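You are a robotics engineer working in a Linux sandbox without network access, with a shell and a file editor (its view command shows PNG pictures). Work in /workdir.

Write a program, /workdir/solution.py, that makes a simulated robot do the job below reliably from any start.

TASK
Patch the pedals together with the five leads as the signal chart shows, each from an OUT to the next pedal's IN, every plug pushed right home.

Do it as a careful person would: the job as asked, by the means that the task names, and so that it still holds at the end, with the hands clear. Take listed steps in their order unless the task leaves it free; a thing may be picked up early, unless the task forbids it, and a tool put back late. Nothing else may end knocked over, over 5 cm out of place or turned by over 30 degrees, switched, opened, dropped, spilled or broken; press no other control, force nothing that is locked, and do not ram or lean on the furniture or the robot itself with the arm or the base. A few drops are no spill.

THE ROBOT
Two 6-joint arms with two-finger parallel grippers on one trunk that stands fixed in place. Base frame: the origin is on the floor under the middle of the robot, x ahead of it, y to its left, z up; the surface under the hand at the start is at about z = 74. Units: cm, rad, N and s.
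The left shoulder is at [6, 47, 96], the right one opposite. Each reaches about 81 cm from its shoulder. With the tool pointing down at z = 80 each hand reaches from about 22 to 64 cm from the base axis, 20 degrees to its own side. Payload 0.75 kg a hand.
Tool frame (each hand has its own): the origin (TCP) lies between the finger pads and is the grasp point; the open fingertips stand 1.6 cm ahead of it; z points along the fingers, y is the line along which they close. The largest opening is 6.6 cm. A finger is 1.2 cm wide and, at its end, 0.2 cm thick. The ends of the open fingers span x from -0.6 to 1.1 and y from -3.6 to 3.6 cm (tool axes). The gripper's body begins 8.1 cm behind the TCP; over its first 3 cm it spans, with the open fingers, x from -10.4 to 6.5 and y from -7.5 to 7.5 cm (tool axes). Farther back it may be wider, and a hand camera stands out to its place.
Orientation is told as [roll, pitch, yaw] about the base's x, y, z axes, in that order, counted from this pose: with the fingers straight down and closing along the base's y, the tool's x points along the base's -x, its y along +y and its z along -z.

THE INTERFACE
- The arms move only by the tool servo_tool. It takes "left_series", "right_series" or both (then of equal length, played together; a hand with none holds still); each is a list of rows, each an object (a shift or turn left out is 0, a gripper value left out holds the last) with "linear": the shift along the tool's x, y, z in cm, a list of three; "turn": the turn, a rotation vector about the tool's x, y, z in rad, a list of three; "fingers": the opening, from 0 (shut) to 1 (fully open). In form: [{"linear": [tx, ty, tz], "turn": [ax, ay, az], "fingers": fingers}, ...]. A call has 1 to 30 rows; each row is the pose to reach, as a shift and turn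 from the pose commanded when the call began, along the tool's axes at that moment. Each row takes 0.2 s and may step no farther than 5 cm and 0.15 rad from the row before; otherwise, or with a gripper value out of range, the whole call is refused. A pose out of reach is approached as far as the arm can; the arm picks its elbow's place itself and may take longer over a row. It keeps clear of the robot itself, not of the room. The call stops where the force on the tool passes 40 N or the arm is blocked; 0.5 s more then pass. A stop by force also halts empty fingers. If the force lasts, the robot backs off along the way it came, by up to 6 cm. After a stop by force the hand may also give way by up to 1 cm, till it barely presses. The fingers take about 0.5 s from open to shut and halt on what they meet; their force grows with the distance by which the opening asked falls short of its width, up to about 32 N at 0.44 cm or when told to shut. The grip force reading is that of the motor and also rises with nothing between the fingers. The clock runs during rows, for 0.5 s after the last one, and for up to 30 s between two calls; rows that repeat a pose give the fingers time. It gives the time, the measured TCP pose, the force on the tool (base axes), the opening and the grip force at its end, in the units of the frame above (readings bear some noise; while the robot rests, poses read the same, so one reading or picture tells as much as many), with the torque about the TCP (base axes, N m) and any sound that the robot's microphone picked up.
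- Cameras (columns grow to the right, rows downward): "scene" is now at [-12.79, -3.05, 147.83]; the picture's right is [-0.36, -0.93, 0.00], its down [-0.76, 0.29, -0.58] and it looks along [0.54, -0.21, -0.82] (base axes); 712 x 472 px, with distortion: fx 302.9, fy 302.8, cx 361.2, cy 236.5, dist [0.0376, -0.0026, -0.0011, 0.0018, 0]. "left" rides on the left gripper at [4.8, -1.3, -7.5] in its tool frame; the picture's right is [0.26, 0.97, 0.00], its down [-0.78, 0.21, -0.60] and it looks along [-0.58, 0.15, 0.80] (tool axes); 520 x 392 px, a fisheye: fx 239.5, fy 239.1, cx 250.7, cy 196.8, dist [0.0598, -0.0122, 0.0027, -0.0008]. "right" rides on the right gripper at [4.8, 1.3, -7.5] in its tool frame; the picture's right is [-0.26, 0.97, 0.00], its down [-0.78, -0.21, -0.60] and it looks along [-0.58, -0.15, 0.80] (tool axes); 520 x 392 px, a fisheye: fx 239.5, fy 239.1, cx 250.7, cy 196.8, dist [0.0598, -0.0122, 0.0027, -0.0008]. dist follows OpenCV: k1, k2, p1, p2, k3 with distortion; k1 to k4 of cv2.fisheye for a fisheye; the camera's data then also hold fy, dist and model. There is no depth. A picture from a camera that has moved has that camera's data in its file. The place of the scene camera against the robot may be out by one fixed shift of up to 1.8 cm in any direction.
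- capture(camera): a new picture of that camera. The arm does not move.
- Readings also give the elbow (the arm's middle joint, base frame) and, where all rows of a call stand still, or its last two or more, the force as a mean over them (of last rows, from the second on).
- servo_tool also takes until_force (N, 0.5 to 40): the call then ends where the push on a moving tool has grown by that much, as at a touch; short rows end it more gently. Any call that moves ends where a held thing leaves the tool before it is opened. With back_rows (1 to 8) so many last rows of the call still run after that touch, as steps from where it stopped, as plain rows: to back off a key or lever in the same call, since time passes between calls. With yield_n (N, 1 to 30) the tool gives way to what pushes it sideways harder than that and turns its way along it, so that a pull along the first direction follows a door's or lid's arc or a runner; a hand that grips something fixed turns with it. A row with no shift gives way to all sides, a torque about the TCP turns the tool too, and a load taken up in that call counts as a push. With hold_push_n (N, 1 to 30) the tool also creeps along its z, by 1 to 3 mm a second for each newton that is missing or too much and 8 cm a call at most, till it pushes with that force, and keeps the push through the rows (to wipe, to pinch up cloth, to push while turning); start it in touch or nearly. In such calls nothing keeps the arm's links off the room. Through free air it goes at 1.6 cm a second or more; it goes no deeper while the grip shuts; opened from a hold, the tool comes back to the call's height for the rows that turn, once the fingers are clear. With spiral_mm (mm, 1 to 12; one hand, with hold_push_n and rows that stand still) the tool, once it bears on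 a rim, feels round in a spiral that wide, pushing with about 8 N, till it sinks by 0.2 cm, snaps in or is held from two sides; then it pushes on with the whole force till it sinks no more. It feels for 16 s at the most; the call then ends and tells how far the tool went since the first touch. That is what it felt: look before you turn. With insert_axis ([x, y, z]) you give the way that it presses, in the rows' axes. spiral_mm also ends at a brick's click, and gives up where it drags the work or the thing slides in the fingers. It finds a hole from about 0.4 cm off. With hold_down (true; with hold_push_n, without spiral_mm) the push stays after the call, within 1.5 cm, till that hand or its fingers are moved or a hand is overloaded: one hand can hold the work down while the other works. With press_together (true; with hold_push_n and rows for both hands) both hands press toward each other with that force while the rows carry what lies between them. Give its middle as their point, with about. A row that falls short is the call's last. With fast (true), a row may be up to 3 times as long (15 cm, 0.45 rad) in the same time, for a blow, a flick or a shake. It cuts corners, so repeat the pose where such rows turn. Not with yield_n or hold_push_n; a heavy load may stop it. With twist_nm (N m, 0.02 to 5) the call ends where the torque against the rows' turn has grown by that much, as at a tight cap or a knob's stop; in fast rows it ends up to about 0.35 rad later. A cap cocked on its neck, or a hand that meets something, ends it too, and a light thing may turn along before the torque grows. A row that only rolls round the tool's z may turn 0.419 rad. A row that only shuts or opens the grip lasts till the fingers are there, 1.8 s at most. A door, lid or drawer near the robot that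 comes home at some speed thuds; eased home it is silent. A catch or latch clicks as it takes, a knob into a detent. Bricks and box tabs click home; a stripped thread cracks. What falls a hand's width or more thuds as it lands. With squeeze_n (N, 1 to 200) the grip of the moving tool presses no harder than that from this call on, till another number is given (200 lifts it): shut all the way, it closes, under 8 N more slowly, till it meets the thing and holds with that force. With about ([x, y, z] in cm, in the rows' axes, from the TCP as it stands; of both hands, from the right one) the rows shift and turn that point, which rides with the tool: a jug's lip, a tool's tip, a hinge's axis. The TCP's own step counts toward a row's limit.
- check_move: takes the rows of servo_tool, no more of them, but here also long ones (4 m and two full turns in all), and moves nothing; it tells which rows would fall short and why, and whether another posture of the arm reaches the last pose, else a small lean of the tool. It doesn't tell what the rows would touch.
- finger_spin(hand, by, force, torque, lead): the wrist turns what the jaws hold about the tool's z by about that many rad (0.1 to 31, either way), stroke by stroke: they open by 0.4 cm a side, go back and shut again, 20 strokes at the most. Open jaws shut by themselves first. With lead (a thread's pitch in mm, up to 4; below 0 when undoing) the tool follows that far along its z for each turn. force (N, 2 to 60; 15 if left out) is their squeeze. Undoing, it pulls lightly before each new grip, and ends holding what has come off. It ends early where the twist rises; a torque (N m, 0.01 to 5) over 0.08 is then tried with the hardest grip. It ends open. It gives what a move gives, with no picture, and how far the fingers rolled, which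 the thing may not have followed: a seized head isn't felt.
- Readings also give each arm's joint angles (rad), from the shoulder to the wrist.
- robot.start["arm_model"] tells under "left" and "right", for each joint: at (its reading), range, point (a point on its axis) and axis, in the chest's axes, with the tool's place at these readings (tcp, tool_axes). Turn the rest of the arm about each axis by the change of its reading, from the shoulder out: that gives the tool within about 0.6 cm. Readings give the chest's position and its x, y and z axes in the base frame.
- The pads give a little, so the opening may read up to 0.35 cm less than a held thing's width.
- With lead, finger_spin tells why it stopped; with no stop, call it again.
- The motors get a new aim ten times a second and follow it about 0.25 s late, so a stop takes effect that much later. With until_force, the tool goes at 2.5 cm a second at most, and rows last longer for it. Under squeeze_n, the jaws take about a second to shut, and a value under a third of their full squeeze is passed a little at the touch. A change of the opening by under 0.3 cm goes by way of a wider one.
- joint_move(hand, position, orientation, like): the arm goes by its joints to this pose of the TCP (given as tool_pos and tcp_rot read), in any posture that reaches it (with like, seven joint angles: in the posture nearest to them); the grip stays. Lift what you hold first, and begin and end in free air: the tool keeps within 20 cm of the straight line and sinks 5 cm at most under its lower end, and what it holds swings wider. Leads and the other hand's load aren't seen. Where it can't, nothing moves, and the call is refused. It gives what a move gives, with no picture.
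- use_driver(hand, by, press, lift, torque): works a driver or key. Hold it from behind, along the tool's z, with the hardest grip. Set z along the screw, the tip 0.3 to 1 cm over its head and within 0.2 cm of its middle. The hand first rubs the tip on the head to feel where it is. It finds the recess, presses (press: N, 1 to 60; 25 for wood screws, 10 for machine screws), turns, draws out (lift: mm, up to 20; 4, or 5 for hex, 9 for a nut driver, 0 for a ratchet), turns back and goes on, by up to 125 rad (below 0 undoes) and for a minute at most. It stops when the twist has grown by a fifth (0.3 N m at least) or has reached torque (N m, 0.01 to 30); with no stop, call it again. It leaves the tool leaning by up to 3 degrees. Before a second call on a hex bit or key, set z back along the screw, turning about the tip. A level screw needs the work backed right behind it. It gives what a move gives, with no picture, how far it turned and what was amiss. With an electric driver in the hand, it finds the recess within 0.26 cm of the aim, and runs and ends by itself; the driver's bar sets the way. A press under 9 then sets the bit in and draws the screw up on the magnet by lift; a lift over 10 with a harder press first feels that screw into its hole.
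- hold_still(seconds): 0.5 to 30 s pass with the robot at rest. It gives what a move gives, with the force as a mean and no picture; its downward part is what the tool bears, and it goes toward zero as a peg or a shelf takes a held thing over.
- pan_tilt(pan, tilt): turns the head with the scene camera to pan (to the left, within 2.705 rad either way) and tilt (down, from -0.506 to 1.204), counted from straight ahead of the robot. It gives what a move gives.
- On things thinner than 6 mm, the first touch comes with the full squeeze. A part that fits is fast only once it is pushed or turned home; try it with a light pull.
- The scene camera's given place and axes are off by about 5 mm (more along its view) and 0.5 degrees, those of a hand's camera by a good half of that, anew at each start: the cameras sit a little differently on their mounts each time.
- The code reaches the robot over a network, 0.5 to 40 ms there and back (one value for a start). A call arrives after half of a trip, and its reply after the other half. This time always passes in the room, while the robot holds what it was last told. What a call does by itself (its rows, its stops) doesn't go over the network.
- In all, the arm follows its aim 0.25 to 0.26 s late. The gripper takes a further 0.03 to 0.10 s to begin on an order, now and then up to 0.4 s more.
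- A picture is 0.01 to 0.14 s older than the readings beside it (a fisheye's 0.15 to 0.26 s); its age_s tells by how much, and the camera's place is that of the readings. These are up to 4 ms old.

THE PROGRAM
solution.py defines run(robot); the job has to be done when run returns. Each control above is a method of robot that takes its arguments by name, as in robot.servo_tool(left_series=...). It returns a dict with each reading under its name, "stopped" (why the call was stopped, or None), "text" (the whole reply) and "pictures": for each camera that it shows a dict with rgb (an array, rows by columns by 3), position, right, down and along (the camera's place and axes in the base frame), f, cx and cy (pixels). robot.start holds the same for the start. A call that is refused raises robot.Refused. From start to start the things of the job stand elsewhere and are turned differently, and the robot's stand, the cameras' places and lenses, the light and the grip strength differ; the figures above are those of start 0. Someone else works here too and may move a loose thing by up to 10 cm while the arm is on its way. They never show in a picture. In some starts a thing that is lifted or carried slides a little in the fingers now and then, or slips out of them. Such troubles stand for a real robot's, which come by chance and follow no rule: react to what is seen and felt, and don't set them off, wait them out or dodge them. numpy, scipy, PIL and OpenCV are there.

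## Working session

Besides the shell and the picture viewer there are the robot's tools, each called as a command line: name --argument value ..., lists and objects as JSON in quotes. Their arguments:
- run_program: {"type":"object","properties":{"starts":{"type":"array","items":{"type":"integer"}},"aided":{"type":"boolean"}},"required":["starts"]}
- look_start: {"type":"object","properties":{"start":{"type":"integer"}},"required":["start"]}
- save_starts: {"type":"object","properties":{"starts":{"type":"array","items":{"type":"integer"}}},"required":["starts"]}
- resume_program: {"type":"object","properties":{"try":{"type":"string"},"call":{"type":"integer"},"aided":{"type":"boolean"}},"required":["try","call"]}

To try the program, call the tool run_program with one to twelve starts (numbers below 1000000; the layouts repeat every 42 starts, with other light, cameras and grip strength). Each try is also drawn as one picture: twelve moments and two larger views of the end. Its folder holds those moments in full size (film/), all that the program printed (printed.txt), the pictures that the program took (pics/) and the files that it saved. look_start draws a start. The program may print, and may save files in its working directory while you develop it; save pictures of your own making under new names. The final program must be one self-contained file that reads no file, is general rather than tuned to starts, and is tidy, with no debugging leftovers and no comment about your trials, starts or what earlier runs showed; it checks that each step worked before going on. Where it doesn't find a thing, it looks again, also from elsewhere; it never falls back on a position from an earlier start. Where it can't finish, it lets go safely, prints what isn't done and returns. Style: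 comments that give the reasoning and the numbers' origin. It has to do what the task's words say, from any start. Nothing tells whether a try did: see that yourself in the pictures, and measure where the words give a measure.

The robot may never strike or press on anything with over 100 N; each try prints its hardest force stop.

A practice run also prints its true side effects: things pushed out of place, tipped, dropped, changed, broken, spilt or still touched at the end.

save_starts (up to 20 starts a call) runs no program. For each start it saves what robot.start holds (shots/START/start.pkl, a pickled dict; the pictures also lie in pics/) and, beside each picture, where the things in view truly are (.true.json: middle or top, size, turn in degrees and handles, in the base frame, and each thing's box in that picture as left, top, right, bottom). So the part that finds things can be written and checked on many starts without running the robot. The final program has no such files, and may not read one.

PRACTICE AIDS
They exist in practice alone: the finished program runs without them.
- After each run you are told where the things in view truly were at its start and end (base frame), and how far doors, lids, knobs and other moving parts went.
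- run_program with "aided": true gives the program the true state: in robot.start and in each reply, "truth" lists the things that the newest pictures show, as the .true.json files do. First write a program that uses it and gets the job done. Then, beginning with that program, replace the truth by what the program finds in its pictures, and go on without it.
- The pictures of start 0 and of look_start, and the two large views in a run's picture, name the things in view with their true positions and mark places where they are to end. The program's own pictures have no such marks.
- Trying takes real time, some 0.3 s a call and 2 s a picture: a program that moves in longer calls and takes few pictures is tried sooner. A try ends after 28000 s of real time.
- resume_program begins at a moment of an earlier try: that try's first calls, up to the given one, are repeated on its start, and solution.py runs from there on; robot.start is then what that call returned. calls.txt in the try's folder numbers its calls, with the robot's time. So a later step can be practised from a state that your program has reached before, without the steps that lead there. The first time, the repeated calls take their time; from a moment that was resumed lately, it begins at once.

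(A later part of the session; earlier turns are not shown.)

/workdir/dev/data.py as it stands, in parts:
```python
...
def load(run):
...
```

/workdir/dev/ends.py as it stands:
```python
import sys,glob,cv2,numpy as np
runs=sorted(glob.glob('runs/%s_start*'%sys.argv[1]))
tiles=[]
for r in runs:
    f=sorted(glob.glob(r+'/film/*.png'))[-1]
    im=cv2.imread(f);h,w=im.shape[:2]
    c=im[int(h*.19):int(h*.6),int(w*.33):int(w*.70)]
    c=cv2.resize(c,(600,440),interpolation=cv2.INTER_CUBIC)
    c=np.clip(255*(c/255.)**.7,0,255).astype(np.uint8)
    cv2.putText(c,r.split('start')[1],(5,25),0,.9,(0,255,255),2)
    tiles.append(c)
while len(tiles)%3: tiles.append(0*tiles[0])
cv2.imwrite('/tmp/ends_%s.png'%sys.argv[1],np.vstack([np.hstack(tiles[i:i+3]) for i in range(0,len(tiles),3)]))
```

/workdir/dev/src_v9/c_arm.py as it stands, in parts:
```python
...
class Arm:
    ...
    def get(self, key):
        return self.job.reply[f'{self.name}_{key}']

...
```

run_program --starts '[468,469,470,471,472,473,474,475,476,477,478,479]'

```text
start 468: the program ran to its end; ended at 733 s after 505 calls; force stops 2, the hardest at 40 N; side effects: none; picture: runs/044_start468/film.png
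truly, at the start (base frame, cm): red patch lead middle [23.9, 45.0, 74.3]; red plug middle [35.6, 42.0, 74.6], turned -117.0 degrees; red plug middle [33.2, 37.3, 74.6], turned -117.0 degrees; yellow patch lead middle [23.6, 28.7, 74.3]; yellow plug middle [35.6, 27.7, 74.6], turned -107.0 degrees; yellow plug middle [34.1, 22.7, 74.6], turned -107.0 degrees; blue patch lead middle [30.4, 13.1, 74.3]; blue plug middle [42.1, 16.3, 74.6], turned -87.0 degrees; blue plug middle [42.4, 11.1, 74.6], turned -87.0 degrees; white patch lead middle [27.3, -2.3, 74.5]; white plug middle [36.8, 5.1, 74.6], turned -64.0 degrees; white plug middle [39.1, 0.4, 74.6], turned -64.0 degrees; green patch lead middle [22.8, -5.2, 74.4]; green plug middle [34.3, -8.5, 74.6], turned -118.0 degrees; green plug middle [31.9, -13.3, 74.6], turned -118.0 degrees; pedalboard middle [54.3, 11.7, 78.5], turned -91.0 degrees
truly, at the end (base frame, cm): red patch lead middle [37.1, 25.7, 77.1]; red plug middle [48.4, 33.0, 78.6], turned -91.0 degrees; red plug middle [48.1, 18.2, 78.6], turned -91.0 degrees; yellow patch lead middle [36.9, 21.2, 77.0]; yellow plug middle [48.2, 27.4, 78.6], turned -91.0 degrees; yellow plug middle [48.0, 14.6, 78.6], turned -91.0 degrees; blue patch lead middle [37.0, 16.6, 76.8]; blue plug middle [48.2, 23.7, 78.6], turned -91.0 degrees; blue plug middle [47.9, 9.0, 78.6], turned -91.0 degrees; white patch lead middle [36.6, -6.5, 76.4]; white plug middle [47.7, -0.2, 78.6], turned -91.0 degrees; white plug middle [47.5, -13.0, 78.6], turned -91.0 degrees; green patch lead middle [36.8, -2.0, 76.7]; green plug middle [47.8, 5.3, 78.6], turned -91.0 degrees; green plug middle [47.6, -9.4, 78.6], turned -91.0 degrees; valve holder middle [41.5, -70.4, 75.3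], turned -90.0 degrees
All five leads are patched, and every plug was seen right home.

start 469: the program ran to its end; ended at 731 s after 510 calls; force stops 0; side effects: none; picture: runs/044_start469/film.png
truly, at the start (base frame, cm): red patch lead middle [22.8, 26.5, 74.3]; red plug middle [32.0, 34.3, 74.6], turned -62.0 degrees; red plug middle [34.4, 29.7, 74.6], turned -62.0 degrees; yellow patch lead middle [21.9, 18.5, 74.3]; yellow plug middle [33.0, 23.1, 74.6], turned -80.0 degrees; yellow plug middle [33.9, 18.0, 74.6], turned -80.0 degrees; blue patch lead middle [23.8, 4.2, 74.4]; blue plug middle [33.1, 12.0, 74.6], turned -62.0 degrees; blue plug middle [35.5, 7.3, 74.6], turned -63.0 degrees; white patch lead middle [19.6, 3.5, 74.6]; white plug middle [31.4, 0.1, 74.7], turned -115.0 degrees; white plug middle [28.4, -4.3, 74.7], turned -118.0 degrees; green patch lead middle [19.6, -18.0, 74.3]; green plug middle [31.5, -15.7, 74.6], turned -91.0 degrees; green plug middle [31.3, -20.9, 74.6], turned -91.0 degrees; pedalboard middle [48.7, 9.4, 78.5], turned -91.0 degrees
truly, at the end (base frame, cm): red patch lead middle [31.3, 23.5, 77.2]; red plug middle [42.5, 30.7, 78.6], turned -91.0 degrees; red plug middle [42.3, 15.9, 78.6], turned -91.0 degrees; yellow patch lead middle [31.3, 18.9, 76.5]; yellow plug middle [42.5, 25.1, 78.6], turned -91.0 degrees; yellow plug middle [42.3, 12.4, 78.6], turned -91.0 degrees; blue patch lead middle [31.3, 14.4, 76.8]; blue plug middle [42.4, 21.5, 78.6], turned -91.0 degrees; blue plug middle [42.2, 6.7, 78.6], turned -91.0 degrees; white patch lead middle [31.2, -4.1, 76.4]; white plug middle [42.1, 3.1, 78.6], turned -91.0 degrees; white plug middle [41.9, -11.6, 78.6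], turned -91.0 degrees; green patch lead middle [30.6, -8.6, 77.1]; green plug middle [42.0, -2.5, 78.6], turned -91.0 degrees; green plug middle [41.8, -15.2, 78.6], turned -91.0 degrees; valve holder middle [36.5, -75.4, 75.3], turned -90.0 degrees
All five leads are patched, and every plug was seen right home.

start 470: the program ran to its end; ended at 774 s after 538 calls; force stops 15, the hardest at 40 N; side effects: none; picture: runs/044_start470/film.png
truly, at the start (base frame, cm): red patch lead middle [47.6, 38.7, 74.3]; red plug middle [58.3, 44.3, 74.6], turned -75.0 degrees; red plug middle [59.6, 39.3, 74.6], turned -75.0 degrees; yellow patch lead middle [35.5, 25.6, 74.3]; yellow plug middle [47.3, 23.1, 74.6], turned -114.0 degrees; yellow plug middle [45.1, 18.4, 74.6], turned -114.0 degrees; blue patch lead middle [31.4, 12.2, 74.3]; blue plug middle [43.4, 10.6, 74.6], turned -110.0 degrees; blue plug middle [41.6, 5.7, 74.6], turned -110.0 degrees; white patch lead middle [35.5, -11.7, 74.3]; white plug middle [46.2, -6.1, 74.6], turned -75.0 degrees; white plug middle [47.6, -11.1, 74.6], turned -74.0 degrees; green patch lead middle [33.0, -26.7, 74.3]; green plug middle [42.0, -18.7, 74.6], turned -61.0 degrees; green plug middle [44.6, -23.3, 74.6], turned -60.0 degrees; pedalboard middle [60.1, 4.3, 78.5], turned -88.0 degrees
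truly, at the end (base frame, cm): red patch lead middle [42.8, 17.2, 77.1]; red plug middle [53.6, 25.2, 78.6], turned -87.0 degrees; red plug middle [54.1, 10.5, 78.6], turned -88.0 degrees; yellow patch lead middle [42.8, 12.8, 77.1]; yellow plug middle [53.8, 19.6, 78.6], turned -88.0 degrees; yellow plug middle [54.3, 6.9, 78.6], turned -88.0 degrees; blue patch lead middle [43.1, 8.2, 77.1]; blue plug middle [53.8, 16.0, 78.6], turned -87.0 degrees; blue plug middle [54.5, 1.3, 78.6], turned -88.0 degrees; white patch lead middle [43.9, -10.0, 77.1]; white plug middle [54.6, -2.4, 78.6], turned -87.0 degrees; white plug middle [55.3, -17.1, 78.6], turned -88.0 degrees; green patch lead middle [43.9, -14.6, 77.1]; green plug middle [54.9, -7.9, 78.6], turned -87.0 degrees; green plug middle [55.4, -20.7, 78.6], turned -88.0 degrees; valve holder middle [46.5, -75.4, 75.3], turned -90.0 degrees
All five leads are patched, and every plug was seen right home.

start 471: the program ran to its end; ended at 703 s after 488 calls; force stops 6, the hardest at 40 N; side effects: none; picture: runs/044_start471/film.png
truly, at the start (base frame, cm): red patch lead middle [31.8, 25.3, 74.3]; red plug middle [43.2, 29.4, 74.6], turned -83.0 degrees; red plug middle [43.9, 24.3, 74.6], turned -83.0 degrees; yellow patch lead middle [28.4, 5.2, 74.3]; yellow plug middle [40.5, 5.5, 74.6], turned -101.0 degrees; yellow plug middle [39.5, 0.4, 74.6], turned -101.0 degrees; blue patch lead middle [27.7, -7.1, 74.3]; blue plug middle [39.6, -4.7, 74.6], turned -91.0 degrees; blue plug middle [39.5, -9.9, 74.6], turned -91.0 degrees; white patch lead middle [30.7, -28.2, 74.3]; white plug middle [39.8, -20.4, 74.6], turned -62.0 degrees; white plug middle [42.3, -24.9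, 74.6], turned -62.0 degrees; green patch lead middle [31.0, -39.0, 74.3]; green plug middle [42.5, -35.3, 74.6], turned -84.0 degrees; green plug middle [43.0, -40.5, 74.6], turned -84.0 degrees; pedalboard middle [56.7, -8.9, 78.5], turned -91.0 degrees
truly, at the end (base frame, cm): red patch lead middle [40.3, 0.6, 77.4]; red plug middle [50.4, -6.0, 78.6], turned -92.0 degrees; red plug middle [50.6, 6.8, 78.6], turned -91.0 degrees; yellow patch lead middle [39.7, 5.3, 76.6]; yellow plug middle [50.7, 12.4, 78.6], turned -91.0 degrees; yellow plug middle [50.4, -2.4, 78.6], turned -92.0 degrees; blue patch lead middle [39.3, -4.3, 77.0]; blue plug middle [50.5, 3.2, 78.6], turned -91.0 degrees; blue plug middle [50.3, -11.6, 78.6], turned -91.0 degrees; white patch lead middle [39.0, -22.5, 76.9]; white plug middle [50.2, -15.2, 78.6], turned -91.0 degrees; white plug middle [49.9, -30.0, 78.6], turned -91.0 degrees; green patch lead middle [38.7, -27.0, 77.1]; green plug middle [50.1, -20.8, 78.6], turned -91.0 degrees; green plug middle [49.8, -33.6, 78.6], turned -91.0 degrees; scrap tray middle [36.5, 75.3, 75.5], turned -90.0 degrees
All five leads are patched, and every plug was seen right home.

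start 472: the program ran to its end; ended at 727 s after 506 calls; force stops 1, the hardest at 40 N; side effects: none; picture: runs/044_start472/film.png
truly, at the start (base frame, cm): red patch lead middle [30.3, 27.4, 74.3]; red plug middle [40.7, 33.6, 74.6], turned -72.0 degrees; red plug middle [42.4, 28.7, 74.6], turned -72.0 degrees; yellow patch lead middle [30.0, 13.5, 74.3]; yellow plug middle [41.9, 15.6, 74.6], turned -93.0 degrees; yellow plug middle [41.7, 10.4, 74.6], turned -93.0 degrees; blue patch lead middle [28.7, -2.1, 74.3]; blue plug middle [40.0, 2.5, 74.6], turned -80.0 degrees; blue plug middle [40.8, -2.7, 74.6], turned -80.0 degrees; white patch lead middle [30.6, -13.4, 74.3]; white plug middle [42.2, -10.0, 74.6], turned -86.0 degrees; white plug middle [42.5, -15.2, 74.6], turned -86.0 degrees; green patch lead middle [30.9, -25.7, 74.3]; green plug middle [42.7, -23.4, 74.6], turned -91.0 degrees; green plug middle [42.6, -28.6, 74.6], turned -91.0 degrees; pedalboard middle [56.8, 1.0, 78.5], turned -91.0 degrees
truly, at the end (base frame, cm): red patch lead middle [40.2, 15.5, 77.4]; red plug middle [51.6, 22.5, 78.6], turned -92.0 degrees; red plug middle [51.0, 7.8, 78.6], turned -93.0 degrees; yellow patch lead middle [40.0, 10.9, 76.8]; yellow plug middle [51.4, 16.9, 78.6], turned -92.0 degrees; yellow plug middle [50.9, 4.2, 78.6], turned -93.0 degrees; blue patch lead middle [39.8, 6.4, 77.2]; blue plug middle [51.3, 13.3, 78.6], turned -92.0 degrees; blue plug middle [50.7, -1.4, 78.6], turned -93.0 degrees; white patch lead middle [39.1, -12.0, 77.1]; white plug middle [50.5, -5.0, 78.6], turned -92.0 degrees; white plug middle [49.9, -19.8, 78.6], turned -93.0 degrees; green patch lead middle [38.7, -16.5,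 77.2]; green plug middle [50.3, -10.6, 78.6], turned -92.0 degrees; green plug middle [49.8, -23.4, 78.6], turned -93.0 degrees
All five leads are patched, and every plug was seen right home.

start 473: the program ran to its end; ended at 718 s after 501 calls; force stops 4, the hardest at 40 N; side effects: none; picture: runs/044_start473/film.png
truly, at the start (base frame, cm): red patch lead middle [19.0, 45.3, 74.3]; red plug middle [30.7, 42.3, 74.6], turned -117.0 degrees; red plug middle [28.4, 37.6, 74.6], turned -117.0 degrees; yellow patch lead middle [18.5, 25.8, 74.3]; yellow plug middle [30.3, 28.0, 74.6], turned -92.0 degrees; yellow plug middle [30.2, 22.8, 74.6], turned -92.0 degrees; blue patch lead middle [23.4, 10.3, 74.3]; blue plug middle [34.5, 15.0, 74.6], turned -80.0 degrees; blue plug middle [35.6, 10.0, 74.6], turned -78.0 degrees; white patch lead middle [21.0, 7.9, 74.5]; white plug middle [32.4, 3.6, 74.6], turned -124.0 degrees; white plug middle [29.1, -1.0, 74.6], turned -122.0 degrees; green patch lead middle [22.7, -7.7, 74.3]; green plug middle [34.0, -12.0, 74.6], turned -123.0 degrees; green plug middle [31.1, -16.4, 74.6], turned -123.0 degrees; valve holder middle [36.5, -70.4, 75.3], turned -90.0 degrees
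truly, at the end (base frame, cm): red patch lead middle [35.3, 32.7, 76.9]; red plug middle [46.8, 39.3, 78.6], turned -93.0 degrees; red plug middle [45.7, 24.6, 78.6], turned -94.0 degrees; yellow patch lead middle [35.0, 28.1, 76.4]; yellow plug middle [46.4, 33.7, 78.6], turned -93.0 degrees; yellow plug middle [45.6, 21.0, 78.6], turned -94.0 degrees; blue patch lead middle [34.8, 23.5, 76.7]; blue plug middle [46.2, 30.1, 78.6], turned -93.0 degrees; blue plug middle [45.3, 15.4, 78.6], turned -94.0 degrees; white patch lead middle [33.7, 5.1, 76.7]; white plug middle [45.0, 11.8, 78.6], turned -93.0 degrees; white plug middle [44.1, -3.0, 78.6], turned -94.0 degrees; green patch lead middle [33.0, 0.5, 77.1]; green plug middle [44.7, 6.2, 78.6], turned -93.0 degrees; green plug middle [43.8, -6.6, 78.6], turned -94.0 degrees; valve holder middle [36.5, -70.4, 75.3], turned -90.0 degrees
All five leads are patched, and every plug was seen right home.

start 474: the program ran to its end; ended at 730 s after 497 calls; force stops 0; side effects: none; picture: runs/044_start474/film.png
truly, at the start (base frame, cm): red patch lead middle [23.5, 17.8, 74.3]; red plug middle [33.1, 25.2, 74.6], turned -65.0 degrees; red plug middle [35.3, 20.4, 74.6], turned -65.0 degrees; yellow patch lead middle [20.5, 5.4, 74.5]; yellow plug middle [31.0, 11.6, 74.6], turned -69.0 degrees; yellow plug middle [32.2, 7.4, 74.7], turned -69.0 degrees; blue patch lead middle [23.3, 1.8, 74.3]; blue plug middle [35.6, 1.9, 74.6], turned -101.0 degrees; blue plug middle [34.1, -3.0, 74.6], turned -99.0 degrees; white patch lead middle [24.9, -12.4, 74.3]; white plug middle [36.9, -11.3, 74.6], turned -97.0 degrees; white plug middle [36.3, -16.4, 74.6], turned -97.0 degrees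; green patch lead middle [22.1, -35.6, 74.3]; green plug middle [33.3, -31.1, 74.6], turned -80.0 degrees; green plug middle [34.2, -36.3, 74.6], turned -80.0 degrees; pedalboard middle [49.6, -2.7, 78.5], turned -90.0 degrees
truly, at the end (base frame, cm): red patch lead middle [32.0, 10.9, 77.1]; red plug middle [43.1, 18.4, 78.6], turned -90.0 degrees; red plug middle [43.1, 3.7, 78.6], turned -90.0 degrees; yellow patch lead middle [32.1, 6.0, 76.6]; yellow plug middle [43.1, 12.8, 78.6], turned 169.0 degrees; yellow plug middle [43.2, 0.1, 78.6], turned -90.0 degrees; blue patch lead middle [32.0, 2.0, 77.0]; blue plug middle [43.1, 9.2, 78.6], turned -89.0 degrees; blue plug middle [43.2, -5.5, 78.6], turned -90.0 degrees; white patch lead middle [32.1, -16.6, 77.0]; white plug middle [43.2, -9.2, 78.6], turned -90.0 degrees; white plug middle [43.2, -23.9, 78.6], turned -90.0 degrees; green patch lead middle [31.9, -21.2, 77.2]; green plug middle [43.2, -14.8, 78.6], turned -90.0 degrees; green plug middle [43.2, -27.5, 78.6], turned -90.0 degrees; scrap tray middle [31.5, 75.3, 75.5], turned -90.0 degrees
All five leads are patched, and every plug was seen right home.

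start 475: the program ran to its end; ended at 818 s after 557 calls; force stops 10, the hardest at 40 N; side effects: none; picture: runs/044_start475/film.png
truly, at the start (base frame, cm): red patch lead middle [24.4, 17.5, 74.3]; red plug middle [32.9, 26.1, 74.6], turned -57.0 degrees; red plug middle [35.7, 21.8, 74.6], turned -57.0 degrees; yellow patch lead middle [19.1, 5.1, 74.5]; yellow plug middle [29.7, 11.1, 74.6], turned -73.0 degrees; yellow plug middle [31.0, 6.0, 74.6], turned -73.0 degrees; blue patch lead middle [22.3, -1.2, 74.5]; blue plug middle [34.1, -1.4, 74.6], turned -104.0 degrees; blue plug middle [33.5, -6.6, 74.6], turned -105.0 degrees; white patch lead middle [22.3, -18.0, 74.3]; white plug middle [34.0, -15.4, 74.6], turned -88.0 degrees; white plug middle [34.2, -20.6, 74.6], turned -88.0 degrees; green patch lead middle [13.2, -22.8, 74.2]; green plug middle [25.2, -22.0, 74.6], turned -98.0 degrees; green plug middle [24.5, -27.2, 74.6], turned -98.0 degrees; pedalboard middle [50.3, 0.9, 78.5], turned -91.0 degrees
truly, at the end (base frame, cm): red patch lead middle [33.8, 14.1, 76.9]; red plug middle [44.6, 21.9, 78.6], turned -87.0 degrees; red plug middle [45.2, 7.2, 78.6], turned -88.0 degrees; yellow patch lead middle [35.0, 9.9, 77.6]; yellow plug middle [45.3, 3.6, 78.6], turned -89.0 degrees; yellow plug middle [44.8, 16.3, 78.6], turned -87.0 degrees; blue patch lead middle [34.3, 5.1, 76.4]; blue plug middle [44.9, 12.7, 78.6], turned -88.0 degrees; blue plug middle [45.5, -2.0, 78.6], turned -88.0 degrees; white patch lead middle [35.0, -13.3, 76.9]; white plug middle [45.7, -5.6, 78.6], turned -88.0 degrees; white plug middle [46.2, -20.4, 78.6], turned -88.0 degrees; green patch lead middle [34.9, -18.0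, 76.9]; green plug middle [45.9, -11.2, 78.6], turned -88.0 degrees; green plug middle [46.3, -24.0, 78.6], turned -88.0 degrees; scrap tray middle [31.5, 80.3, 75.5], turned -90.0 degrees
All five leads are patched, and every plug was seen right home.

start 476: the program ran to its end; ended at 736 s after 510 calls; force stops 2, the hardest at 40 N; side effects: none; picture: runs/044_start476/film.png
truly, at the start (base frame, cm): red patch lead middle [19.3, 37.4, 74.3]; red plug middle [31.4, 37.1, 74.6], turned -104.0 degrees; red plug middle [30.2, 32.0, 74.6], turned -104.0 degrees; yellow patch lead middle [21.2, 16.8, 74.3]; yellow plug middle [30.3, 24.7, 74.6], turned -62.0 degrees; yellow plug middle [32.8, 20.1, 74.6], turned -62.0 degrees; blue patch lead middle [23.1, 8.2, 74.3]; blue plug middle [35.2, 7.7, 74.6], turned -104.0 degrees; blue plug middle [33.9, 2.7, 74.6], turned -104.0 degrees; white patch lead middle [25.3, -3.6, 74.3]; white plug middle [37.3, -4.2, 74.6], turned -105.0 degrees; white plug middle [36.0, -9.2, 74.6], turned -105.0 degrees; green patch lead middle [26.1, -23.5, 74.3]; green plug middle [36.4, -17.4, 74.6], turned -72.0 degrees; green plug middle [38.1, -22.4, 74.6], turned -72.0 degrees; pedalboard middle [51.9, 5.5, 78.5], turned -91.0 degrees
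truly, at the end (base frame, cm): red patch lead middle [34.7, 19.6, 76.7]; red plug middle [45.9, 26.8, 78.6], turned -91.0 degrees; red plug middle [45.6, 12.0, 78.6], turned -92.0 degrees; yellow patch lead middle [34.6, 15.1, 76.4]; yellow plug middle [45.8, 21.2, 78.6], turned -91.0 degrees; yellow plug middle [45.5, 8.4, 78.6], turned -91.0 degrees; blue patch lead middle [34.4, 10.5, 77.1]; blue plug middle [45.7, 17.6, 78.6], turned -91.0 degrees; blue plug middle [45.4, 2.8, 78.6], turned -91.0 degrees; white patch lead middle [34.1, -7.8, 77.0]; white plug middle [45.3, -0.8, 78.6], turned -91.0 degrees; white plug middle [45.0, -15.6, 78.6], turned -91.0 degrees; green patch lead middle [33.7, -12.5, 77.1]; green plug middle [45.2, -6.4, 78.6], turned -91.0 degrees; green plug middle [44.9, -19.2, 78.6], turned -92.0 degrees; valve holder middle [36.5, -75.4, 75.3], turned -90.0 degrees
All five leads are patched, and every plug was seen right home.

start 477: the program ran to its end; ended at 704 s after 499 calls; force stops 7, the hardest at 40 N; side effects: none; picture: runs/044_start477/film.png
truly, at the start (base frame, cm): red patch lead middle [31.9, 40.9, 74.3]; red plug middle [43.4, 37.2, 74.6], turned -120.0 degrees; red plug middle [40.8, 32.7, 74.6], turned -120.0 degrees; yellow patch lead middle [30.3, 18.4, 74.3]; yellow plug middle [41.2, 23.6, 74.6], turned -77.0 degrees; yellow plug middle [42.4, 18.5, 74.6], turned -77.0 degrees; blue patch lead middle [28.7, 6.6, 74.3]; blue plug middle [39.5, 12.2, 74.6], turned -75.0 degrees; blue plug middle [40.8, 7.1, 74.6], turned -75.0 degrees; white patch lead middle [29.1, -17.8, 74.3]; white plug middle [37.5, -9.2, 74.6], turned -57.0 degrees; white plug middle [40.4, -13.5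, 74.6], turned -56.0 degrees; green patch lead middle [44.1, -29.4, 74.3]; green plug middle [56.1, -28.1, 74.6], turned -96.0 degrees; green plug middle [55.6, -33.3, 74.6], turned -96.0 degrees; pedalboard middle [56.6, 9.3, 78.5], turned -89.0 degrees
truly, at the end (base frame, cm): red patch lead middle [39.8, 18.2, 77.5]; red plug middle [50.1, 12.0, 78.6], turned -90.0 degrees; red plug middle [49.9, 24.7, 78.6], turned -89.0 degrees; yellow patch lead middle [39.1, 22.7, 76.5]; yellow plug middle [49.8, 30.3, 78.6], turned -89.0 degrees; yellow plug middle [50.0, 15.6, 78.6], turned -89.0 degrees; blue patch lead middle [38.9, 13.6, 77.2]; blue plug middle [49.9, 21.1, 78.6], turned -89.0 degrees; blue plug middle [50.2, 6.4, 78.6], turned -90.0 degrees; white patch lead middle [39.3, -4.6, 77.1]; white plug middle [50.2, 2.7, 78.6], turned -89.0 degrees; white plug middle [50.4, -12.0, 78.6], turned -89.0 degrees; green patch lead middle [39.2, -9.2, 77.2]; green plug middle [50.3, -2.8, 78.6], turned -89.0 degrees; green plug middle [50.5, -15.6, 78.6], turned -90.0 degrees; valve holder middle [41.5, -80.4, 75.3], turned -90.0 degrees
All five leads are patched, and every plug was seen right home.

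start 478: the program ran to its end; ended at 740 s after 504 calls; force stops 4, the hardest at 40 N; side effects: none; picture: runs/044_start478/film.png
truly, at the start (base frame, cm): red patch lead middle [27.0, 24.8, 74.3]; red plug middle [35.6, 33.2, 74.6], turned -58.0 degrees; red plug middle [38.4, 28.8, 74.6], turned -58.0 degrees; yellow patch lead middle [27.6, 17.3, 74.3]; yellow plug middle [38.6, 22.2, 74.6], turned -79.0 degrees; yellow plug middle [39.6, 17.1, 74.6], turned -79.0 degrees; blue patch lead middle [31.2, 8.7, 74.3]; blue plug middle [42.8, 5.3, 74.6], turned -119.0 degrees; blue plug middle [40.3, 0.7, 74.6], turned -119.0 degrees; white patch lead middle [29.7, -10.8, 74.3]; white plug middle [41.3, -10.9, 74.6], turned -96.0 degrees; white plug middle [40.8, -16.1, 74.6], turned -96.0 degrees; green patch lead middle [21.7, -23.7, 74.3]; green plug middle [31.3, -16.4, 74.6], turned -65.0 degrees; green plug middle [33.5, -21.1, 74.6], turned -65.0 degrees; pedalboard middle [56.2, 9.2, 78.5], turned -93.0 degrees
truly, at the end (base frame, cm): red patch lead middle [39.6, 23.8, 77.1]; red plug middle [51.2, 30.7, 78.6], turned -93.0 degrees; red plug middle [50.3, 16.0, 78.6], turned -94.0 degrees; yellow patch lead middle [39.3, 19.4, 76.9]; yellow plug middle [50.8, 25.1, 78.6], turned -93.0 degrees; yellow plug middle [50.1, 12.4, 78.6], turned -94.0 degrees; blue patch lead middle [39.1, 14.9, 77.2]; blue plug middle [50.6, 21.5, 78.6], turned -93.0 degrees; blue plug middle [49.7, 6.8, 78.6], turned -94.0 degrees; white patch lead middle [38.2, -2.7, 77.6]; white plug middle [49.5, 3.2, 78.6], turned -93.0 degrees; white plug middle [48.7, -11.6, 78.6], turned -94.0 degrees; green patch lead middle [37.6, -7.9, 77.2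]; green plug middle [49.2, -2.4, 78.6], turned -93.0 degrees; green plug middle [48.5, -15.2, 78.6], turned -94.0 degrees
All five leads are patched, and every plug was seen right home.

start 479: the program ran to its end; ended at 729 s after 500 calls; force stops 0; side effects: none; picture: runs/044_start479/film.png
truly, at the start (base frame, cm): red patch lead middle [25.5, 36.8, 74.3]; red plug middle [37.0, 33.2, 74.6], turned -120.0 degrees; red plug middle [34.4, 28.7, 74.6], turned -120.0 degrees; yellow patch lead middle [20.2, 5.8, 74.3]; yellow plug middle [30.8, 11.5, 74.6], turned -74.0 degrees; yellow plug middle [32.3, 6.5, 74.6], turned -74.0 degrees; blue patch lead middle [20.6, -2.7, 74.3]; blue plug middle [32.6, -1.2, 74.6], turned -95.0 degrees; blue plug middle [32.1, -6.4, 74.6], turned -95.0 degrees; white patch lead middle [24.1, -7.7, 74.5]; white plug middle [35.4, -12.0, 74.6], turned -124.0 degrees; white plug middle [32.5, -16.4, 74.6], turned -123.0 degrees; green patch lead middle [25.0, -32.6, 74.3]; green plug middle [36.7, -29.8, 74.6], turned -89.0 degrees; green plug middle [36.9, -35.0, 74.6], turned -89.0 degrees; pedalboard middle [50.1, -1.0, 78.5], turned -86.0 degrees
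truly, at the end (base frame, cm): red patch lead middle [31.8, 11.5, 76.8]; red plug middle [42.3, 19.7, 78.6], turned -86.0 degrees; red plug middle [43.3, 5.0, 78.6], turned -87.0 degrees; yellow patch lead middle [31.9, 7.0, 76.7]; yellow plug middle [42.7, 14.1, 78.6], turned -86.0 degrees; yellow plug middle [43.5, 1.4, 78.6], turned -87.0 degrees; blue patch lead middle [32.3, 2.7, 77.2]; blue plug middle [42.9, 10.5, 78.6], turned -86.0 degrees; blue plug middle [43.9, -4.2, 78.6], turned -87.0 degrees; white patch lead middle [34.9, -15.8, 77.1]; white plug middle [44.1, -7.8, 78.6], turned 94.0 degrees; white plug middle [45.0, -22.6, 78.6], turned 93.0 degrees; green patch lead middle [33.6, -20.5, 77.1]; green plug middle [44.4, -13.4, 78.6], turned -86.0 degrees; green plug middle [45.2, -26.2, 78.6], turned -87.0 degrees
All five leads are patched, and every plug was seen right home.
```

```bash
cd /workdir && python dev/ends.py 044 && python - <<'E'
import glob,json
for d in glob.glob('shots/*'):
    try: s=int(d.split('/')[-1])
    except: continue
    if s%42==473%42:
        for f in glob.glob(d+'/**/*.true.json',recursive=True):
            t=json.load(open(f))
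            things=t if isinstance(t,list) else t.get('things',t)
            for x in things:
                if 'board' in str(x): print(s,f,str(x)[:200])
E
```

```text
1019 shots/1019/pics/000_scene.true.json {'name': 'pedalboard', 'centre': [51.3, 17.8, 78.5], 'size': [57.0, 12.4, 9.0], 'yaw': -93.0, 'tilt': 0, 'foot_top_z': [74.0, 83.0], 'box': [350, 145, 512, 247]}
1019 shots/1019/pics/000_right.true.json {'name': 'pedalboard', 'centre': [51.3, 17.8, 78.5], 'size': [57.0, 12.4, 9.0], 'yaw': -93.0, 'tilt': 0, 'foot_top_z': [74.0, 83.0], 'box': [235, 91, 516, 262]}
1019 shots/1019/pics/000_left.true.json {'name': 'pedalboard', 'centre': [51.3, 17.8, 78.5], 'size': [57.0, 12.4, 9.0], 'yaw': -93.0, 'tilt': 0, 'foot_top_z': [74.0, 83.0], 'box': [-16, 49, 256, 200]}
11 shots/11/pics/000_scene.true.json {'name': 'pedalboard', 'centre': [51.3, 17.8, 78.5], 'size': [57.0, 12.4, 9.0], 'yaw': -93.0, 'tilt': 0, 'foot_top_z': [74.0, 83.0], 'box': [285, 171, 452, 246]}
11 shots/11/pics/000_right.true.json {'name': 'pedalboard', 'centre': [51.3, 17.8, 78.5], 'size': [57.0, 12.4, 9.0], 'yaw': -93.0, 'tilt': 0, 'foot_top_z': [74.0, 83.0], 'box': [206, 109, 507, 283]}
11 shots/11/pics/000_left.true.json {'name': 'pedalboard', 'centre': [51.3, 17.8, 78.5], 'size': [57.0, 12.4, 9.0], 'yaw': -93.0, 'tilt': 0, 'foot_top_z': [74.0, 83.0], 'box': [-13, 92, 287, 248]}
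```

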